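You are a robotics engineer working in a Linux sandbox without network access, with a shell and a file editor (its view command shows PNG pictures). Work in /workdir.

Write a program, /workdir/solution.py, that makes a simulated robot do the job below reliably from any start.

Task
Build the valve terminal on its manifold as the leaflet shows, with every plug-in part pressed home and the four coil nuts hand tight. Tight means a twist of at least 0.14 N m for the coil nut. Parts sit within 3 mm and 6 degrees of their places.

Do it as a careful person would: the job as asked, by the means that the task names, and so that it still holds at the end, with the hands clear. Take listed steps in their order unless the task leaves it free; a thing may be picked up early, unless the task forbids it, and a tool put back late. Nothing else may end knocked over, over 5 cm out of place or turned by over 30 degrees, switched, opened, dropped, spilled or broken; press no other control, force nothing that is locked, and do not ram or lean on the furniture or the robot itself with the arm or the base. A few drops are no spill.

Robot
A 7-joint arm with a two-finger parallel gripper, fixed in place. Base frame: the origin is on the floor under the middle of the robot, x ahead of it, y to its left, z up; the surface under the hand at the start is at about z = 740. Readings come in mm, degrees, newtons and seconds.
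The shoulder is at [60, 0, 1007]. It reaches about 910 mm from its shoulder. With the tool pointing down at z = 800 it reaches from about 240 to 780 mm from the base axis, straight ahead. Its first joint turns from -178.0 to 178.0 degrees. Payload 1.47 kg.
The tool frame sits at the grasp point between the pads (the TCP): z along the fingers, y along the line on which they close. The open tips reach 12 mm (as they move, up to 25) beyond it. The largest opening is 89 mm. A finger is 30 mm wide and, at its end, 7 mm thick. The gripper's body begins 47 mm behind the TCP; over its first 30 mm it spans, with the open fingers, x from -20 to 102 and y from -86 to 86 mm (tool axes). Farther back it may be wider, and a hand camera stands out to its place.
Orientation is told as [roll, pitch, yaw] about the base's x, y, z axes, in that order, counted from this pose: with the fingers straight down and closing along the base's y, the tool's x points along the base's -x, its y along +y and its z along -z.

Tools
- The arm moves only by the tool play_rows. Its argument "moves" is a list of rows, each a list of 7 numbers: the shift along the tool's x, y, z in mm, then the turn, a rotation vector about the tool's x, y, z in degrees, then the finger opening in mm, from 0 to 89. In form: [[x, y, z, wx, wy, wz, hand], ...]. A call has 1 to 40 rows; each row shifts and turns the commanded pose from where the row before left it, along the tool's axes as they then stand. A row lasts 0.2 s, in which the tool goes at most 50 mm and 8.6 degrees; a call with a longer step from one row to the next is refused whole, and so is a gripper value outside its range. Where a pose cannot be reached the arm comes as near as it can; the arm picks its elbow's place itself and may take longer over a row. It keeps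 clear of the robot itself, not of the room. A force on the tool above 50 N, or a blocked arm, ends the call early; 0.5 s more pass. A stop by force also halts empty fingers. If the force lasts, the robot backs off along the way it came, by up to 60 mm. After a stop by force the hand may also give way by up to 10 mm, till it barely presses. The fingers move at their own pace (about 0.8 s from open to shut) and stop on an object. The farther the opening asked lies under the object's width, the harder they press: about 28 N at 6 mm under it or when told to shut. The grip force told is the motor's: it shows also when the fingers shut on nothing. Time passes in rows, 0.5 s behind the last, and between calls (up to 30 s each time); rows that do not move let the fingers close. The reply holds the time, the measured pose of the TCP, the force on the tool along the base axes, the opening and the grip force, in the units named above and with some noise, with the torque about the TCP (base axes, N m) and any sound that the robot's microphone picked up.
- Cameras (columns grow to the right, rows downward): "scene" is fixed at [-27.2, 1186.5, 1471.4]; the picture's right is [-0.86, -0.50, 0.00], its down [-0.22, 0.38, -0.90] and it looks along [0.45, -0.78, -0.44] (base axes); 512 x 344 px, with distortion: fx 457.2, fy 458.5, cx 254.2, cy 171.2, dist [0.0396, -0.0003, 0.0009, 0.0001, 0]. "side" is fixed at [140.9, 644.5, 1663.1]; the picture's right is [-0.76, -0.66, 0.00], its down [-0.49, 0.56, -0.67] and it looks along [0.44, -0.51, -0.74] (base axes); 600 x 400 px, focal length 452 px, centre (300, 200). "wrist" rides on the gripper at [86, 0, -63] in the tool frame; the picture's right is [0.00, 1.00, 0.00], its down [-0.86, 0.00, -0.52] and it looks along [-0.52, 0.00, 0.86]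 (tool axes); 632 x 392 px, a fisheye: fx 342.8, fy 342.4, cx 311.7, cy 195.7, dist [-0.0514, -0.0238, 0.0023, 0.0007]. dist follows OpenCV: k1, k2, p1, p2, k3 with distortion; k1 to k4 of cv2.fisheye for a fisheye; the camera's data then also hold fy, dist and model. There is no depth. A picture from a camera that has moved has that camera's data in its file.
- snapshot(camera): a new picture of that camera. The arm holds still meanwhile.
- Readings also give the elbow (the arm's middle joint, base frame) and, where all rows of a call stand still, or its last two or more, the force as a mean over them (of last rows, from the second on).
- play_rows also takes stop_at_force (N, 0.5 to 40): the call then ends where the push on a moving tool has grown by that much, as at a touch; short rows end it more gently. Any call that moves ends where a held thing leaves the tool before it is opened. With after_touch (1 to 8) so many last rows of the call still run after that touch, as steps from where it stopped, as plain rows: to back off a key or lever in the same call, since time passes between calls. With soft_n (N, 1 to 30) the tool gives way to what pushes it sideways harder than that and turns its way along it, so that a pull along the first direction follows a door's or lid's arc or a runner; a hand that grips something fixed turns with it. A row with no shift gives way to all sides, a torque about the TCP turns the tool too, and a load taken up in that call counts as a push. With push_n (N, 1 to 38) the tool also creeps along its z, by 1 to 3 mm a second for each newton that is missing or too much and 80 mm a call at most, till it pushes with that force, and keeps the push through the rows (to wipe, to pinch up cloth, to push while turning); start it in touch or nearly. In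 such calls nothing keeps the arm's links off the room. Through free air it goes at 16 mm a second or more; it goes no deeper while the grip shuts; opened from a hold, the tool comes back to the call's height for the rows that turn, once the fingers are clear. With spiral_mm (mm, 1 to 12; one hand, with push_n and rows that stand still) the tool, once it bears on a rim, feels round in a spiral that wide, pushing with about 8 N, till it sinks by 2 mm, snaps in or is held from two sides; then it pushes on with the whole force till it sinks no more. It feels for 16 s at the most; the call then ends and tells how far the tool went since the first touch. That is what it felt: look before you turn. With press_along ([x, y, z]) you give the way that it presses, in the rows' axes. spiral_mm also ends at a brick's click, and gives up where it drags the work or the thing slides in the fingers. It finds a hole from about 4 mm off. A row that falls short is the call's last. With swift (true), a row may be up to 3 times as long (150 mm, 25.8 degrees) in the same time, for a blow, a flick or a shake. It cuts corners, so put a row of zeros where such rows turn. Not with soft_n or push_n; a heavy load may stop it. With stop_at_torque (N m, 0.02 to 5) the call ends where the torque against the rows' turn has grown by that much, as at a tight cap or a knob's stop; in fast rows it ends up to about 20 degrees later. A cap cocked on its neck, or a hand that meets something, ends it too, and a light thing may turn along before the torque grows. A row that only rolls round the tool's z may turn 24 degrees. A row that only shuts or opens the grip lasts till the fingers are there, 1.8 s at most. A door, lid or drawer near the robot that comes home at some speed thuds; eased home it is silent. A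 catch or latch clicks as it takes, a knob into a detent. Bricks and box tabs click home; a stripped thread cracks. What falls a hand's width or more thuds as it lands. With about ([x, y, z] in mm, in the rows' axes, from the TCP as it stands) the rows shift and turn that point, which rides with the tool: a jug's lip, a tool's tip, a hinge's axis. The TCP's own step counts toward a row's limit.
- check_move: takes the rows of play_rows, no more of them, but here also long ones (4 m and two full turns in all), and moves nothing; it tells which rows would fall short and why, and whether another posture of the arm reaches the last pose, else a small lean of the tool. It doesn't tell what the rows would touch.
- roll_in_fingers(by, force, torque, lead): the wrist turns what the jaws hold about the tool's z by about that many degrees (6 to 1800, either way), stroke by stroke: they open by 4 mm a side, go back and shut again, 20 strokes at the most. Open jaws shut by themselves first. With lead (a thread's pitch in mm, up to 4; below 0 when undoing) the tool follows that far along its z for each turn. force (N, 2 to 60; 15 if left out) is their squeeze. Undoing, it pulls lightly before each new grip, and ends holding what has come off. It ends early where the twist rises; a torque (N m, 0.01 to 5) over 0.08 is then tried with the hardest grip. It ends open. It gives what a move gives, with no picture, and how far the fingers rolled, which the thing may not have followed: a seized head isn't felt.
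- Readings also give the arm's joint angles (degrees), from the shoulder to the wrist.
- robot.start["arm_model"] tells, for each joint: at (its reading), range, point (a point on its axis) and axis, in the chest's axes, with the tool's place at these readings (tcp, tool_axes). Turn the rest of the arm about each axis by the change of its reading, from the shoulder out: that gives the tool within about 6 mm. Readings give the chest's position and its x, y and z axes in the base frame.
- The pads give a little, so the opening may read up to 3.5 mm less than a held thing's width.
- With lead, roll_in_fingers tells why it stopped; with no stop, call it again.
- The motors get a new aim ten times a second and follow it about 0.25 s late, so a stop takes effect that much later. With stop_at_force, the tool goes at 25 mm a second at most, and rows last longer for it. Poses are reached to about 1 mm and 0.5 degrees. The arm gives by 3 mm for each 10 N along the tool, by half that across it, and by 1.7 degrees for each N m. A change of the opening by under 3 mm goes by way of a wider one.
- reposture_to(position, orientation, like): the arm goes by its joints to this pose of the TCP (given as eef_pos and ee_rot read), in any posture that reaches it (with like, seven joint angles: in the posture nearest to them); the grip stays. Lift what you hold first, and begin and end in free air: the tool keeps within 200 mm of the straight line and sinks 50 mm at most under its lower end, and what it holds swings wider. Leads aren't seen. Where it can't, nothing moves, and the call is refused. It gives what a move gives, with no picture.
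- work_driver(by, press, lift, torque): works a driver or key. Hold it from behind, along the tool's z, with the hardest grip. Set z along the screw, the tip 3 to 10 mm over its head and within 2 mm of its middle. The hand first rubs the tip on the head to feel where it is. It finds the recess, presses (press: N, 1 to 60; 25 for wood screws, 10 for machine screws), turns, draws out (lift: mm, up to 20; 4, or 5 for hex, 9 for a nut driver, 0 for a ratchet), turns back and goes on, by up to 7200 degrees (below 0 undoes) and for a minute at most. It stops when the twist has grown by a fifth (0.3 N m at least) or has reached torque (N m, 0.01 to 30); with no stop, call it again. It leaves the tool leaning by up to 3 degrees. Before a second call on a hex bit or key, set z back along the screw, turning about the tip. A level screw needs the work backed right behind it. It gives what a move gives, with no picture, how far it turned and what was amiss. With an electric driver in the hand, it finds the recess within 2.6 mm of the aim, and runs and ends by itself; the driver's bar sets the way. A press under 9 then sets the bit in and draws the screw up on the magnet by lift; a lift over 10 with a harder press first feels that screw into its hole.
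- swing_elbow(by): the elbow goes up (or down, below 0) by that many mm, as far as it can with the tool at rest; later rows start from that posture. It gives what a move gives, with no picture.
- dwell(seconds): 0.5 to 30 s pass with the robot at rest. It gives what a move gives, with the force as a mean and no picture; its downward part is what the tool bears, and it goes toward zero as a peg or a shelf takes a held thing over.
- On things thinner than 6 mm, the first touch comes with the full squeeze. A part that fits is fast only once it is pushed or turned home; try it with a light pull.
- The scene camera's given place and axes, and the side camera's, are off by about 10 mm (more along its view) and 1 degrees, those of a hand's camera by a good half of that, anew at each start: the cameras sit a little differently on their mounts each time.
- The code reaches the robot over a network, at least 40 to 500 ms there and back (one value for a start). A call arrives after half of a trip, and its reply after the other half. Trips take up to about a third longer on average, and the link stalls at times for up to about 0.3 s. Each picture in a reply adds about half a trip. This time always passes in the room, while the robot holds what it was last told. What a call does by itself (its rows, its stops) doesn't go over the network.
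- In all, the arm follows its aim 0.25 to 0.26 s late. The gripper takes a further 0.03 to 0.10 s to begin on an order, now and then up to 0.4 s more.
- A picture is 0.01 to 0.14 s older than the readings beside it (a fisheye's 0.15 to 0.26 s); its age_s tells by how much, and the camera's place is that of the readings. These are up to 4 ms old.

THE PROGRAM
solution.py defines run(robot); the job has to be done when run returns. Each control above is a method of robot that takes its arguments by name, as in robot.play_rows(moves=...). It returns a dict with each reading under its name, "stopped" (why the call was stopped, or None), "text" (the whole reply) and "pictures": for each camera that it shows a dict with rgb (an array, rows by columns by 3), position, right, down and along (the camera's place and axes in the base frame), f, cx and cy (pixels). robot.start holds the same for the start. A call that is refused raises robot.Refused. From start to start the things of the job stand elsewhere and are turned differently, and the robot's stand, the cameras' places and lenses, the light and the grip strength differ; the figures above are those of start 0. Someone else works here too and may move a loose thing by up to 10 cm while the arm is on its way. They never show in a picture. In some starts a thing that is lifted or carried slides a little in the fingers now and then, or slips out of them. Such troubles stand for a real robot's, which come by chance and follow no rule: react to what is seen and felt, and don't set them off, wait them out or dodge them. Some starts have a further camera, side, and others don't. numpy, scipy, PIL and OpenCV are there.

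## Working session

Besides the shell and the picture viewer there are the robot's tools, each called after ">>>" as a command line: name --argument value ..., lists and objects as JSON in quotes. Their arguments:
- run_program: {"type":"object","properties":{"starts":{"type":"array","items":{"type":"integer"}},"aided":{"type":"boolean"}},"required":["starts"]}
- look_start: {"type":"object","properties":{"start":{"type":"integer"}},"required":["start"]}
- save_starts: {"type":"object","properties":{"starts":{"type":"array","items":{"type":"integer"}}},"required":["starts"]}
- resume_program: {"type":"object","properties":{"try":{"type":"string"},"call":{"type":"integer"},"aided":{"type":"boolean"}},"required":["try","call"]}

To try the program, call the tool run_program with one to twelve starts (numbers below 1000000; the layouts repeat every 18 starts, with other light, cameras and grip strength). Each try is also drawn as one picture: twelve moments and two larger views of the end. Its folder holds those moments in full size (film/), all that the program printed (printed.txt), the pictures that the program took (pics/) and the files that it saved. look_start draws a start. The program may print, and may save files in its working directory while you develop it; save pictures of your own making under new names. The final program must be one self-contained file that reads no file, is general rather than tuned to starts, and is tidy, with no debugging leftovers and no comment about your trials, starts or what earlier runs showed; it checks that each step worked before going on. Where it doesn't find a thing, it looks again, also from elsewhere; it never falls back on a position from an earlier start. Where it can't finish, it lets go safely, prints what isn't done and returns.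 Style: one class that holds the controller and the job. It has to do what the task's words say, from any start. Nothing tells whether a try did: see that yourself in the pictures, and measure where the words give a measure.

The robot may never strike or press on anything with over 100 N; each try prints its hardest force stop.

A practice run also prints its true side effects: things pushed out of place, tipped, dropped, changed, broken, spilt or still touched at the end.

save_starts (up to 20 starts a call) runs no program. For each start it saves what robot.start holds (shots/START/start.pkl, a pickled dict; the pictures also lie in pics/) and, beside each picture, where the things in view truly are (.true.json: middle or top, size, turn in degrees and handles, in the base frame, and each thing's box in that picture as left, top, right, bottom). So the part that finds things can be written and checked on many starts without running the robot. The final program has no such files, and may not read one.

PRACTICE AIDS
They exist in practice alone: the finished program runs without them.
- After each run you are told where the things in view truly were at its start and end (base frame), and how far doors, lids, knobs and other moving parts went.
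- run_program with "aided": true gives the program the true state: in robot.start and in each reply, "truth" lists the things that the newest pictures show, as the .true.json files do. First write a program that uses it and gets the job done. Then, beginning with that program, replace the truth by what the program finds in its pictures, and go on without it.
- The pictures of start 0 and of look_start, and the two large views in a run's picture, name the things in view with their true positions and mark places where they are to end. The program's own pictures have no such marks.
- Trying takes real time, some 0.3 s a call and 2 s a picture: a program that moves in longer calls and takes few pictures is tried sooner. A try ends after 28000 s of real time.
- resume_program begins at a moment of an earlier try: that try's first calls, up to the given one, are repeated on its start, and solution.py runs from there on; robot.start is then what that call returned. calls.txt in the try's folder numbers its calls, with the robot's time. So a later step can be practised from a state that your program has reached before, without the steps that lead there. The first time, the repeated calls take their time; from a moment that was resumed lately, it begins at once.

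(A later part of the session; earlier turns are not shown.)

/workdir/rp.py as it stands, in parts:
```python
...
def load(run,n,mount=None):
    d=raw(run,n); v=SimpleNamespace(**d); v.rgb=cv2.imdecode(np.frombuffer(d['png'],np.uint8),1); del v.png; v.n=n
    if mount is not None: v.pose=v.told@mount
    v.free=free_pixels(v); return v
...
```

View /workdir/v/m.png

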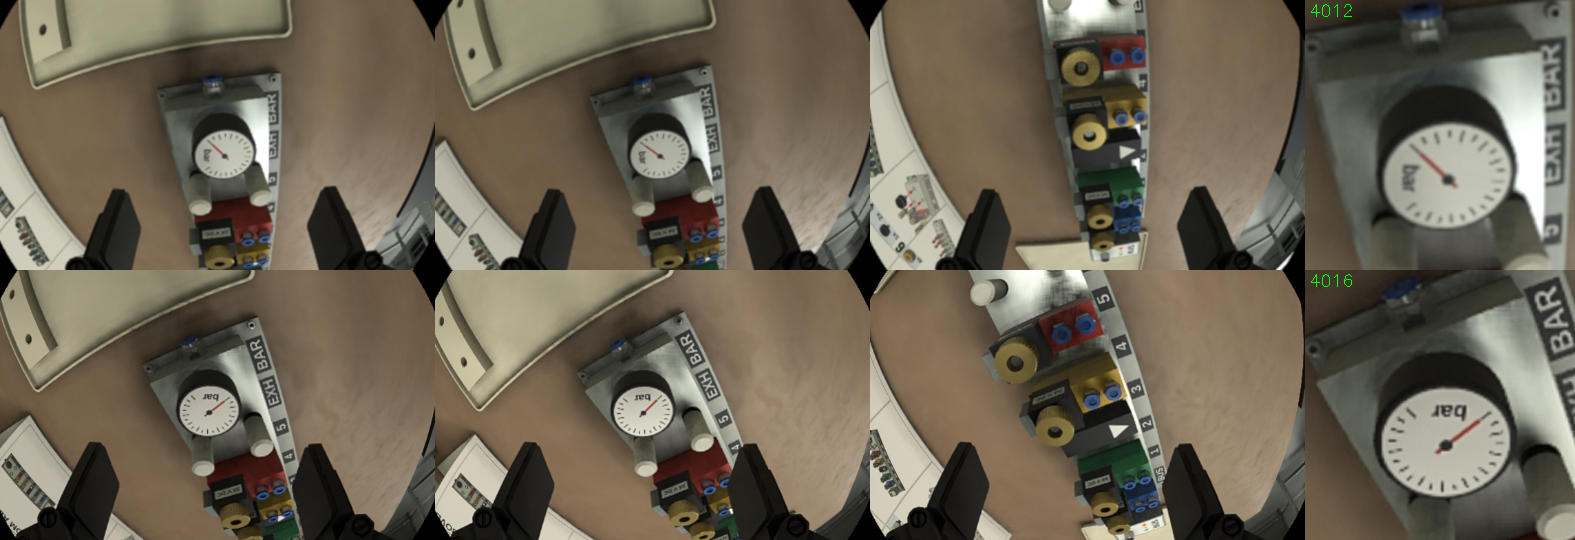

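View /workdir/runs/032_start4022/film.png

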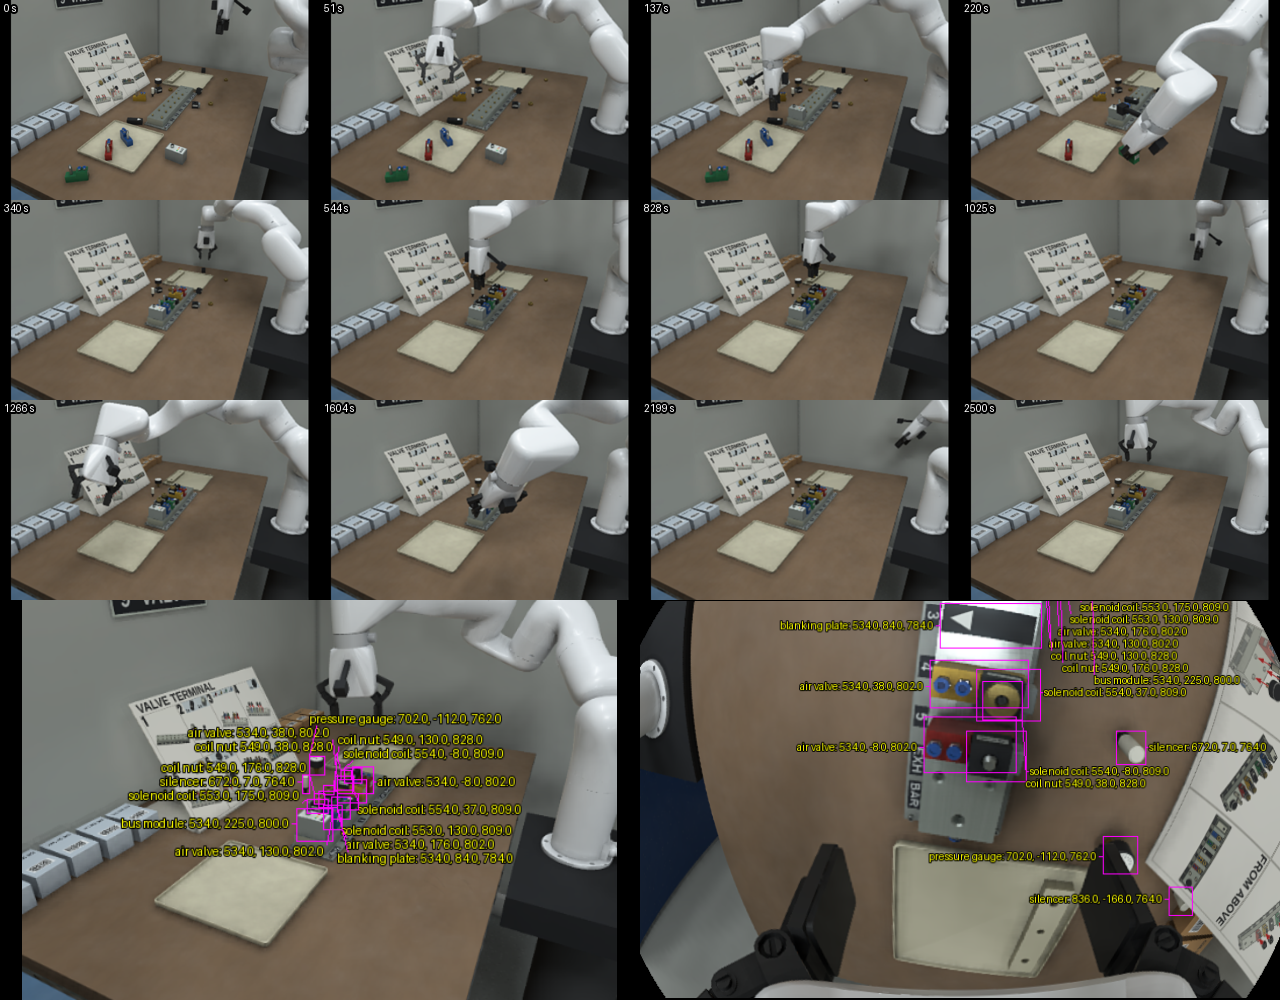

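```bash
cd /workdir && wc -l runs/032_start4022/calls.txt && head -3 runs/032_start4022/calls.txt | cut -c1-220; grep -n "roll_in" runs/032_start4022/calls.txt | cut -c1-160
```

```text
1542 runs/032_start4022/calls.txt
1 3.8 s reposture_to
2 4.8 s dwell
3 4.9 s snapshot
```

```bash
cd /workdir; export OMP_NUM_THREADS=1; python3 - <<'E'
import json,glob,numpy as np
calls={int(l.split()[0]):l.strip() for l in open('runs/032_start4022/calls.txt')}
fs=sorted(glob.glob('runs/032_start4022/pics/*_wrist.json'),key=lambda f:int(f.split('/')[-1].split('_')[0]))
for f in fs:
    n=int(f.split('/')[-1].split('_')[0]); t=float(calls.get(n,'0 0').split()[1])
    if 930<t<1130:
        d=json.load(open(f)); R=np.c_[d['right'],d['down'],d['along']]
        z=R@np.array([0,-0.52,0.86]); x=R@np.array([0,-0.86,-0.52]); tcp=np.array(d['position'])-86*x+63*z
        print(n,t,tcp.round(0),z.round(2))
E
```

```text
612 1051.3 [547.  40. 905.] [ 0.   -0.01 -1.01]
615 1054.0 [ 683. -384.  838.] [ 0.15 -0.35 -0.93]
629 1065.8 [ 596. -384.  887.] [-0.07  0.01 -1.  ]
632 1068.7 [ 604. -407.  881.] [ 0.07  0.01 -1.  ]
635 1071.5 [ 582. -434.  881.] [ 0.01 -0.06 -1.  ]
638 1074.2 [ 559. -433.  886.] [-0.02  0.07 -1.  ]
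642 1081.3 [ 416. -482.  831.] [ 0.28 -0.41 -0.87]
656 1092.5 [ 344. -369.  887.] [-0.01  0.11 -1.  ]
659 1095.2 [ 374. -387.  887.] [-0.08  0.02 -1.  ]
662 1098.0 [ 405. -360.  887.] [-0.01  0.07 -1.  ]
665 1100.7 [ 392. -327.  887.] [-0.1   0.03 -1.  ]
669 1111.6 [304. 629. 911.] [-0.25  0.44 -0.87]
672 1114.4 [308. 491. 910.] [-0.21  0.47 -0.87]
675 1117.1 [303. 351. 910.] [-0.15  0.49 -0.86]
678 1119.8 [310. 226. 913.] [-0.11  0.43 -0.9 ]
681 1122.6 [324.  95. 923.] [-0.06  0.38 -0.93]
684 1125.3 [325. -63. 926.] [ 0.1   0.37 -0.93]
687 1128.1 [ 283. -204.  918.] [ 0.36  0.23 -0.91]
```

```bash
cd /workdir && wc -l solution.py && grep -n "def " solution.py | cut -c1-120
```

```text
1673 solution.py
27:def turn(vector):
31:def turn_of(matrix):
35:def pose_of(axes=np.eye(3), place=(0, 0, 0)):
42:def shifted(pose, shift):
46:def apply(pose, points):
51:def unit(vector):
55:def angle(a, b):
59:def turn_between(a, b):
64:def grid(*axes):
73:def block(x0, x1, y0, y1, z0, z1, paint="black"):
77:def rod(x, y, radius, z0, z1, paint="black"):
83:def scatter(count):
92:def make_solid(prisms):
107:def make_shape(prisms, skin_step=4.0, edge_step=2.5, **more):
141:def inside(shape, points):
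146:def first_hit(shape, origins, rays):
156:def hidden_by(things, points, eye):
168:def make_thing(shape, pose, kind=None):
172:def middle_of(thing):
176:def nudged(shape, pose, steps, axes=np.eye(3)):
183:def part_shape(prisms, grips, rests, entry, skin_step=4.0, is_round=False, topples=False, twins=()):
197:def valve_shape(colour):
250:def tray_shape(half, *extra):
272:def make_terrain(things, bench, margins=(0, 1, 3, 5, 8, 20, 45)):
289:def cells_of(points):
293:def height_at(terrain, points, margin=0):
297:def gap_under(terrain, points, margin):
302:def grounded(terrain, points):
313:def tip_depth(opening):
318:def finger_blocks(opening):
327:def project(view, points):
335:def slopes(view, points):
340:def pixels(image, spots):
346:def make_view(picture, tool, opening, mount):
356:def free_pixels(view):
370:def in_sight(view, points):
374:def colour_features(rgb):
383:def visible_edges(shape, pose, view, others):
395:def nearest_steps(view, spots, across, reach):
411:def seek_edges(shape, pose, view, steps, axes, others=()):
430:def fit_edges(shape, pose, views, slack, reaches=(4, 3, 2, 2), others=(), axes=np.eye(3), mount=None):
467:def spot_manifold(view):
517:def paint_shares(rgb):
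529:def colour_balance(views, points, standard):
538:def rate_paints(view, balance):
550:def mask_paints(view, clutter):
562:def rays_of(view, spots):
569:def skin_rates(shape, poses, view, every=1):
576:def paint_score(shape, poses, views, every=1):
581:def agreement(thing, views, others=()):
592:def climb(shape, pose, views, spread, rounds=8, axes=np.eye(3), every=1):
605:def find_furnishing(shape, pose, views):
613:def resting(shape, axes, place):
619:def lying_axes(shape, propped=False):
628:def facing_views(views, point, blinds):
635:def alike(shape, a, b):
639:def overlap(a, b, share=0.1):
644:def guesses_at(kind, place, views, propped):
663:def leaning_fit(shape, pose, views, others):
669:def settled(shape, pose, views, others, floor):
681:def marked_pose(part, views, others):
698:def height_over(thing, view, others):
711:def likely_places(shape, count, views, places, sights):
725:def find_parts(views, wanted, places, floor, blinds, known, least, propped=False):
765:def wrist_of(tools):
771:def stretch(tools):
775:def bearing(place):
779:def to_polar(tool, near=180):
788:def from_polar(around, radius, height, tilt_x, tilt_y, twist):
793:def upright_tool(place, twist):
797:def home_pose(around):
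801:def box_points(x0, x1, y0, y1, z0, z1, step):
807:def hand_points(width, opening):
819:def body_gap(terrain, tools, width, opening, margin=8):
826:def tightness(terrain, tools, width, opening):
834:def strain(tools):
845:def headroom(terrain, tools, opening, load=np.zeros((0, 3))):
852:def routes(terrain, start, twist, goal, opening, load):
869:def rows_along(poses, shift_limit=48, turn_limit=8.4):
879:def viewpoint(terrain, eye, target, twist):
903:def awkwardness(shape, tilts):
908:def outlook(shape, holds, width):
922:def holds_of(kind):
950:def spins(shape, poses):
956:def placing(terrain, grasp, goal):
967:def grasps_of(part, terrain, goal, skew=0):
995:def open_spots(terrain, manifold, near):
1004:def parking(terrain, grasp, spot):
1016:def dragging(terrain, part):
1047:    def __init__(self, robot):
1058:    def built(self):
1062:    def plugged(self):
1066:    def unbuilt(self):
1071:    def read(self, reply):
1077:    def fail(self, reason):
1082:    def play(self, rows, **options):
1101:    def move(self, *poses, step=48, **options):
1104:    def rise(self, height):
1107:    def set_fingers(self, opening):
1111:    def settle_at(self, pose, **options):
1122:    def push_down(self, force, rows=8, drift=np.zeros(3), **options):
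1125:    def ease_off(self, opening):
1130:    def terrain(self, without=None):
1134:    def shortfall(self, poses):
1139:    def routes_to(self, goal, terrain):
1143:    def route_to(self, goal, terrain, *beyond):
1151:    def unwind(self, terrain, limit):
1159:    def follow(self, poses):
1164:    def go_home(self, around):
1172:    def travel(self, goal, terrain):
1179:    def hover(self, tool, terrain, opening, back):
1186:    def look(self):
1191:    def looks(self, shots):
1204:    def ring(self, target, twists, distance):
1209:    def rate(self, views, clutter=()):
1214:    def find_manifold(self):
1226:    def calibrate(self, pose):
1246:    def survey_shots(self):
1255:    def survey(self, views=None, mistaken=()):
1272:    def look_round(self, place):
1280:    def missing(self):
1283:    def search(self, views, places):
1302:    def others(self, thing):
1305:    def confirm(self, part):
1319:    def look_in_hand(self):
1332:    def inspect(self, goal):
1341:    def sits(self, goal):
1349:    def review(self, goals):
1358:    def plan_grasps(self, parts, goal):
1366:    def reachable_grasp(self, grasps):
1378:    def pick(self, grasps):
1410:    def release(self):
1414:    def park(self):
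1433:    def touch(self, tool, terrain):
1440:    def drag(self, part):
1450:    def pose_for(self, goal, terrain):
1455:    def bring_over(self, goal):
1470:    def withdraw(self, reason):
1475:    def plug_in(self, tool):
1486:    def press(self, thing, other_end=False):
1495:    def press_home(self, goal):
1503:    def roll(self, degrees, step, axis=UP, **options):
1507:    def comes_off(self):
1516:    def turn_nut_over(self):
1523:    def start_nut(self, tool):
1536:    def regrip_nut(self, nut, twist, opening):
1548:    def tighten(self, nut):
1571:    def fetch(self, goal):
1588:    def build_in(self, goal):
1600:    def secure(self, goal):
1612:    def recover(self):
1624:    def advance(self, goal):
1637:    def build(self):
1652:    def let_go(self):
1664:    def run(self):
1672:def run(robot):
```

```bash
cd /workdir && export OMP_NUM_THREADS=1; python3 - <<'E'
import json,glob,numpy as np
calls={int(l.split()[0]):l.strip() for l in open('runs/032_start4022/calls.txt')}
fs=sorted(glob.glob('runs/032_start4022/pics/*_wrist.json'),key=lambda f:int(f.split('/')[-1].split('_')[0]))
for f in fs:
    n=int(f.split('/')[-1].split('_')[0]); t=float(calls.get(n,'0 0').split()[1])
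    if 540<n<616:
        d=json.load(open(f)); R=np.c_[d['right'],d['down'],d['along']]
        z=R@np.array([0,-0.52,0.86]); x=R@np.array([0,-0.86,-0.52]); tcp=np.array(d['position'])-86*x+63*z
        print(n,t,tcp.round(0),z.round(2))
E
sed -n 545,616p runs/032_start4022/calls.txt | tr '\n' ';' | sed 's/play_rows/p/g; s/ s / /g'
```

```text
546 929.1 [552.  37. 904.] [-0.  0. -1.]
612 1051.3 [547.  40. 905.] [ 0.   -0.01 -1.01]
615 1054.0 [ 683. -384.  838.] [ 0.15 -0.35 -0.93]
545 927.9 p;546 929.1 p;547 930.2 p;548 930.4 check_move;549 933.2 p;550 934.2 p;551 936.1 p;552 938.2 p;553 939.4 p;554 940.5 p;555 942.2 p;556 942.3 check_move;557 944.3 p;558 944.3 snapshot;559 945.0 check_move;560 951.1 p;561 951.2 snapshot;562 952.5 p;563 953.6 p;564 956.9 p;565 958.5 p;566 959.8 p;567 960.1 check_move;568 960.2 check_move;569 962.2 p;570 963.3 p;571 965.1 p;572 965.1 check_move;573 968.1 p;574 968.2 snapshot;575 968.3 check_move;576 972.2 p;577 972.3 snapshot;578 972.4 check_move;579 977.4 p;580 977.5 snapshot;581 977.6 check_move;582 981.5 p;583 981.6 snapshot;584 983.4 check_move;585 992.4 p;586 999.4 p;587 999.4 snapshot;588 1000.5 p;589 1001.5 p;590 1004.7 p;591 1006.1 p;592 1007.5 p;593 1007.8 check_move;594 1007.9 check_move;595 1015.8 p;596 1016.9 p;597 1018.7 p;598 1018.8 check_move;599 1024.7 p;600 1024.8 snapshot;601 1025.0 check_move;602 1028.9 p;603 1029.0 snapshot;604 1029.1 check_move;605 1034.1 p;606 1034.1 snapshot;607 1034.2 check_move;608 1038.2 p;609 1038.3 snapshot;610 1041.8 check_move;611 1050.3 p;612 1051.3 p;613 1051.3 snapshot;614 1051.5 check_move;615 1054.0 p;616 1054.1 snapshot;
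```

```bash
cd /workdir && sed -n 1040,1300p solution.py
```

```text
TIGHT = 0.17  # N m; the task asks for 0.14
NUT_CLEAR = 34  # an opening that turns freely round a nut


class ValveTerminal:
    """Controls the arm and does the job.  A step that fails raises RuntimeError and is tried again."""

    def __init__(self, robot):
        self.robot, self.opening, self.mount, self.balance = robot, 89, np.eye(4), None
        self.manifold, self.furnishings, self.loose, self.held = None, [], [], None
        self.goals = [SimpleNamespace(kind=kind, shape=PARTS[kind], place=place, pose=None, done=False) for kind, place in STEPS]
        self.view, self.surveys, self.unfound = None, 0, Counter()  # the newest view; the parts that the last survey missed
        self.mishaps, self.tried = [], []  # places to look at before going on; parts that could not be picked up
        self.snaps = 0  # how many parts were heard snapping in, less those heard coming loose
        self.read(robot.start)
        self.aim = self.tool

    @property
    def built(self):
        return [goal for goal in self.goals if goal.done]

    @property
    def plugged(self):
        return [goal for goal in self.built if goal.kind not in ("coil", "nut")]

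    @property
    def unbuilt(self):
        return [goal for goal in self.goals if not goal.done]

    # ------------------------------------------------------------ moving

    def read(self, reply):
        self.reply = reply
        self.tool = pose_of(Rotation.from_euler("xyz", reply["ee_rot"], degrees=True).as_matrix() @ DOWN, reply["eef_pos"])
        self.twist = to_polar(self.tool, 180 - reply["joint angles"][6])[5]
        self.snaps += ("snap" in str(reply.get("heard"))) - ("pop" in str(reply.get("heard")))

    def fail(self, reason):
        """Ends a try with a mishap at the hand's place."""
        self.mishaps.append(self.tool[:3, 3])
        raise RuntimeError(reason)

    def play(self, rows, **options):
        """Plays rows of shifts and turns; tells whether something stopped them."""
        for first in range(0, len(rows), 40):
            batch = rows[first:first + 40]
            self.read(self.robot.play_rows(moves=[[*map(float, row), float(self.opening)] for row in batch], **options))
            for row in batch:
                self.aim = self.aim @ pose_of(turn(row[3:]), row[:3])
            lag = inv(self.aim) @ self.tool
            if self.reply["stopped"] or "push_n" in options or norm(lag[:3, 3]) > 3 or norm(turn_of(lag)) > 2:
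                self.aim = self.tool
            if self.held and (self.reply["width"] < 4 or "left the tool" in str(self.reply["stopped"])):
                self.held = None
                self.fail("it slipped out of the fingers")
            if self.held and abs(self.reply["width"] - self.held.width) > 4.5:
                self.held.badly = True
            if self.reply["stopped"]:
                return True
        return False

    def move(self, *poses, step=48, **options):
        return self.play(rows_along([self.aim, *poses], step) + [STILL], **options)

    def rise(self, height):
        self.move(shifted(self.aim, height * UP))

    def set_fingers(self, opening):
        self.opening = opening
        self.play([STILL] * 2)

    def settle_at(self, pose, **options):
        """Corrects the aim till the tool stands at the pose; tells whether something stopped it."""
        for _ in range(4):
            error, twist = (pose - self.tool)[:3, 3], turn_of(pose @ inv(self.tool))
            if norm(error[:2]) < 0.6 and abs(error[2]) < 1 and norm(twist) < 0.6:
                break
            if self.move(pose_of(turn(twist) @ self.aim[:3, :3], self.aim[:3, 3] + error), **options):
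                return True
        self.aim = self.tool  # later moves keep the correction
        return False

    def push_down(self, force, rows=8, drift=np.zeros(3), **options):
        self.play([np.r_[drift @ self.aim[:3, :3], 0, 0, 0]] * rows, push_n=force, press_along=(-self.aim[2, :3]).tolist(), **options)

    def ease_off(self, opening):
        """Opens the fingers after a push, which leaves the commanded pose deeper than the tool."""
        self.set_fingers(opening)
        self.aim = self.tool

    def terrain(self, without=None):
        fixed = [make_thing(shape, self.manifold) for shape in (MANIFOLD_OUTLINE, PIN_ROWS, CARTONS, WALLS)]
        return make_terrain([thing for thing in fixed + self.furnishings + self.built + self.loose if thing is not without], self.manifold[2, 3])

    def shortfall(self, poses):
        """Why the arm does not get through the poses; empty if it does."""
        rows = rows_along(poses, np.inf, np.inf)
        return str(self.robot.check_move(moves=[[*map(float, row), float(self.opening)] for row in rows]).get("would fall short", ""))

    def routes_to(self, goal, terrain):
        load = apply(inv(self.held.hold), self.held.part.shape.corners) if self.held else np.zeros((0, 3))
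        return routes(terrain, self.aim, self.twist, goal, self.held.width if self.held else self.opening, load)

    def route_to(self, goal, terrain, *beyond):
        """Poses that lead to the goal; None if the arm does not get there and on through the poses beyond."""
        for poses in self.routes_to(goal, terrain)[:2]:
            shortfall = self.shortfall(poses + list(beyond))
            if not shortfall:
                return poses
        return self.route_to(goal, terrain, *beyond) if re.search("joint [135] at its end", shortfall) and self.unwind(terrain, 45) else None

    def unwind(self, terrain, limit):
        """Brings the elbow back if it has swung aside by more than the limit; tells whether it did."""
        if abs(self.reply["joint angles"][2]) < limit:
            return False
        self.follow(self.routes_to(home_pose(bearing(self.tool[:3, 3])), terrain)[0])
        self.go_home(bearing(self.tool[:3, 3]))
        return abs(self.reply["joint angles"][2]) < limit

    def follow(self, poses):
        snaps = self.snaps
        if self.move(*poses[1:], poses[-1]) or self.snaps < snaps:
            self.fail("the arm met something on its way")

    def go_home(self, around):
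        """Brings the arm into its plain posture, high over the bench; if it finds no way there, it stays as it is."""
        place, joints = home_pose(around)[:3, 3].tolist(), [around, -20, 0, 118, 0, 80, 150]
        with contextlib.suppress(self.robot.Refused):
            self.robot.reposture_to(position=place, orientation=[0, 0, around + 30], like=joints)
        self.read(self.robot.dwell(seconds=0.5))
        self.aim = self.tool

    def travel(self, goal, terrain):
        poses = self.route_to(goal, terrain)
        if poses is None:
            self.move(shifted(self.aim, -40 * self.aim[:3, 2]), stop_at_force=5)
            raise RuntimeError("the arm does not get there")
        self.follow(poses)

    def hover(self, tool, terrain, opening, back):
        """The tool's pose drawn back along the fingers, and raised if that is too low to travel."""
        tool = shifted(tool, -back * tool[:3, 2])
        return shifted(tool, max(0, -headroom(terrain, tool[None], opening)[0]) * UP)

    # ------------------------------------------------------------ looking

    def look(self):
        picture = self.robot.snapshot(camera="wrist")["pictures"]["wrist"]
        self.view = make_view(picture, self.tool, self.reply["width"], self.mount)
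        return self.view

    def looks(self, shots):
        """Pictures from those of the (eye, target, twist) shots that the arm reaches."""
        terrain, views = self.terrain(), []
        if self.opening < 89:
            self.move(self.hover(self.aim, terrain, 89, 0))
            self.set_fingers(89)
        for shot in shots:
            poses = self.route_to(viewpoint(terrain, *shot), terrain)
            if poses is not None:
                self.follow(poses)
                views.append(self.look())
        return views

    def ring(self, target, twists, distance):
        """Shots of the target from several sides, each with the fingers pointing down."""
        sights = [(upright_tool(target, twist) @ CAMERA)[:3, 2] for twist in twists]
        return [(target - distance * sight, target, twist) for sight, twist in zip(sights, twists)]

    def rate(self, views, clutter=()):
        for view in views:
            rate_paints(view, self.balance)
            mask_paints(view, clutter)

    def find_manifold(self):
        """Looks from high up till two pictures agree on the manifold's place and closer ones bear it out."""
        seen = [spot_manifold(make_view(self.robot.start["pictures"]["wrist"], self.tool, self.reply["width"], self.mount))[1]]
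        for around in (0, 20, -20, 35, -35, 10, -10):
            self.go_home(around)
            sure, pose = spot_manifold(self.look())
            if sure > 0.9 and any(norm((pose - other)[:3, 3]) < 35 and angle(pose[:3, 0], other[:3, 0]) < 9 for other in seen):
                if self.calibrate(pose):
                    return
            seen.append(pose)
        raise RuntimeError("the manifold was not found")

    def calibrate(self, pose):
        """Fits the manifold's pose and the hand camera's mount and colours, and surveys the bench; tells whether the fit is good."""
        self.manifold, self.furnishings = pose, [make_thing(shape, pose @ start) for shape, start in FURNISHINGS]
        near, far = apply(pose, np.array([(0, 60, 30), (0, -80, 30)]))
        close = self.looks(self.ring(near, (30, 90, 170), 190) + self.ring(far, (190, 270, 330), 190))
        views = close + self.looks(self.survey_shots())
        pose, _, mount = fit_edges(MANIFOLD, pose, views, (50, 50, 0.01, 0.01, 0.01, 5), (25, 20, 16, 12, 9, 6, 4), mount=np.eye(4))
        fits = [fit_edges(MANIFOLD, pose @ pose_of(place=y * LEFT), views, (5, 5, 0.01, 0.01, 0.01, 1), (4, 3)) for y in STATIONS.values()]
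        pose = max(fits, key=lambda fit: fit[1])[0]  # the stations look alike, so a fit can be off by whole stations
        pose, met, mount = fit_edges(MANIFOLD, pose, views, (50, 50, 5, 0.01, 0.01, 5), (3, 3, 2, 2, 2), mount=mount)
        if met < 0.6:
            return False
        self.manifold, self.mount = pose, mount
        for goal in self.goals:
            goal.pose = pose @ pose_of(place=goal.place)
        beside = grid(np.r_[-200:-80:8, 70:190:8], np.arange(-190, 190, 8), [0])
        self.balance = colour_balance(close, apply(pose, beside), BENCH_RGB)
        self.survey(views)
        return True

    def survey_shots(self):
        """Passes along the bench; later surveys look from other places, and also along its near edge."""
        spots, shots = np.linspace(-570, 540, 9) + (0, 40, -30)[self.surveys % 3], []
        passes = ((-120, -100, 90), (100, 150, 270), (-250, -240, 230))[:2 + (self.surveys > 0)]
        for eye, target, twist in passes:
            shots += [(*apply(self.manifold, np.array([(eye, y, 300 - self.surveys % 2 * 30), (target, y, 0)])), twist) for y in spots]
            spots = spots[::-1]
        return shots if self.twist < 180 else shots[::-1]

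    def survey(self, views=None, mistaken=()):
        """Finds the trays, the leaflet and all loose parts anew; what was mistaken for a part is only kept clear of."""
        if views is None:
            ends = apply(self.manifold, np.array([(0, 90, 30), (0, -110, 30)]))
            views = self.looks(self.survey_shots() + [shot for end in ends for shot in self.ring(end, (90, 180, 270), 220)])
        self.surveys += 1
        self.rate(views, [(make_thing(MANIFOLD_OUTLINE, self.manifold), PAINTS)])
        for thing in self.furnishings:
            thing.pose, met = find_furnishing(thing.shape, thing.pose, views)
            if met < 0.4 and self.surveys < 3:
                return self.survey()
        floors = [apply(tray.pose, grid(np.arange(-100, 101, 10), np.arange(-95, 96, 10), [4])) for tray in self.furnishings[1:]]
        self.balance = colour_balance(views, np.vstack(floors), TRAY_RGB)
        self.loose = [make_thing(part.shape, part.pose) for part in mistaken]
        self.search(views, apply(self.manifold, grid(np.arange(-330, 330, 4), np.arange(-610, 590, 4), [0])).reshape(165, -1, 3))
        self.unfound = self.missing()

    def look_round(self, place):
        """Finds anew the loose parts round a place, from close by."""
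        place = np.r_[place[:2], self.manifold[2, 3] + 15]
        views = self.looks(self.ring(place, (60, 130, 230, 300) if self.twist < 180 else (300, 230, 130, 60), 230))
        self.loose = [part for part in self.loose if abs(middle_of(part) - place)[:2].max() > 70]
        if views:
            self.search(views, place + grid(np.arange(-140, 141, 4), np.arange(-140, 141, 4), [0]).reshape(71, -1, 3))

    def missing(self):
        return Counter(goal.kind for goal in self.unbuilt) - Counter(part.kind for part in self.loose)

    def search(self, views, places):
        """Looks for the missing parts on a grid of places; for those still missing, also on the manifold and propped at any angle."""
        outline, leaflet = make_thing(MANIFOLD_OUTLINE, self.manifold), make_thing(LEAFLET_OUTLINE, self.furnishings[0].pose)
        clutter = [(make_thing(shape, self.manifold), PAINTS) for shape in (CARTONS, BEYOND_BENCH)]
        clutter += [(thing, {prism[3] for prism in thing.shape.prisms}) for thing in self.built]
        clutter += [(make_thing(PIN_ROWS, self.manifold), ("brass", "yellow"))]
        floor, blinds = make_terrain([outline] + self.furnishings[1:] + self.built, self.manifold[2, 3], (0, -3, 8)), [outline, leaflet] + self.built
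        manifold_paints = outline, ("grey", "white", "black", "tray")
        self.rate(views, clutter + [(leaflet, PAINTS), manifold_paints])
        self.loose += find_parts(views, self.missing(), places, floor, blinds, self.loose, 0.58)
        if self.missing() and (self.surveys > 1 or self.missing() - self.unfound and self.built):
            self.rate(views, clutter + [(leaflet, PAINTS)])
            deck = apply(self.manifold, grid(np.arange(-72, 73, 4), np.arange(-220, 190, 4), [0])).reshape(37, -1, 3)
            for margin in (-3, 8):  # on the lowest surface, then across gaps
                level = SimpleNamespace(layers={0: floor.layers[0], -3: floor.layers[margin]}, bench=floor.bench)
                self.loose += find_parts(views, self.missing(), deck, level, blinds, self.loose, 0.72)
            self.rate(views, clutter + [(leaflet, ("white",)), manifold_paints])
            self.loose += find_parts(views, self.missing(), places, floor, blinds, self.loose, 0.75, propped=True)
```

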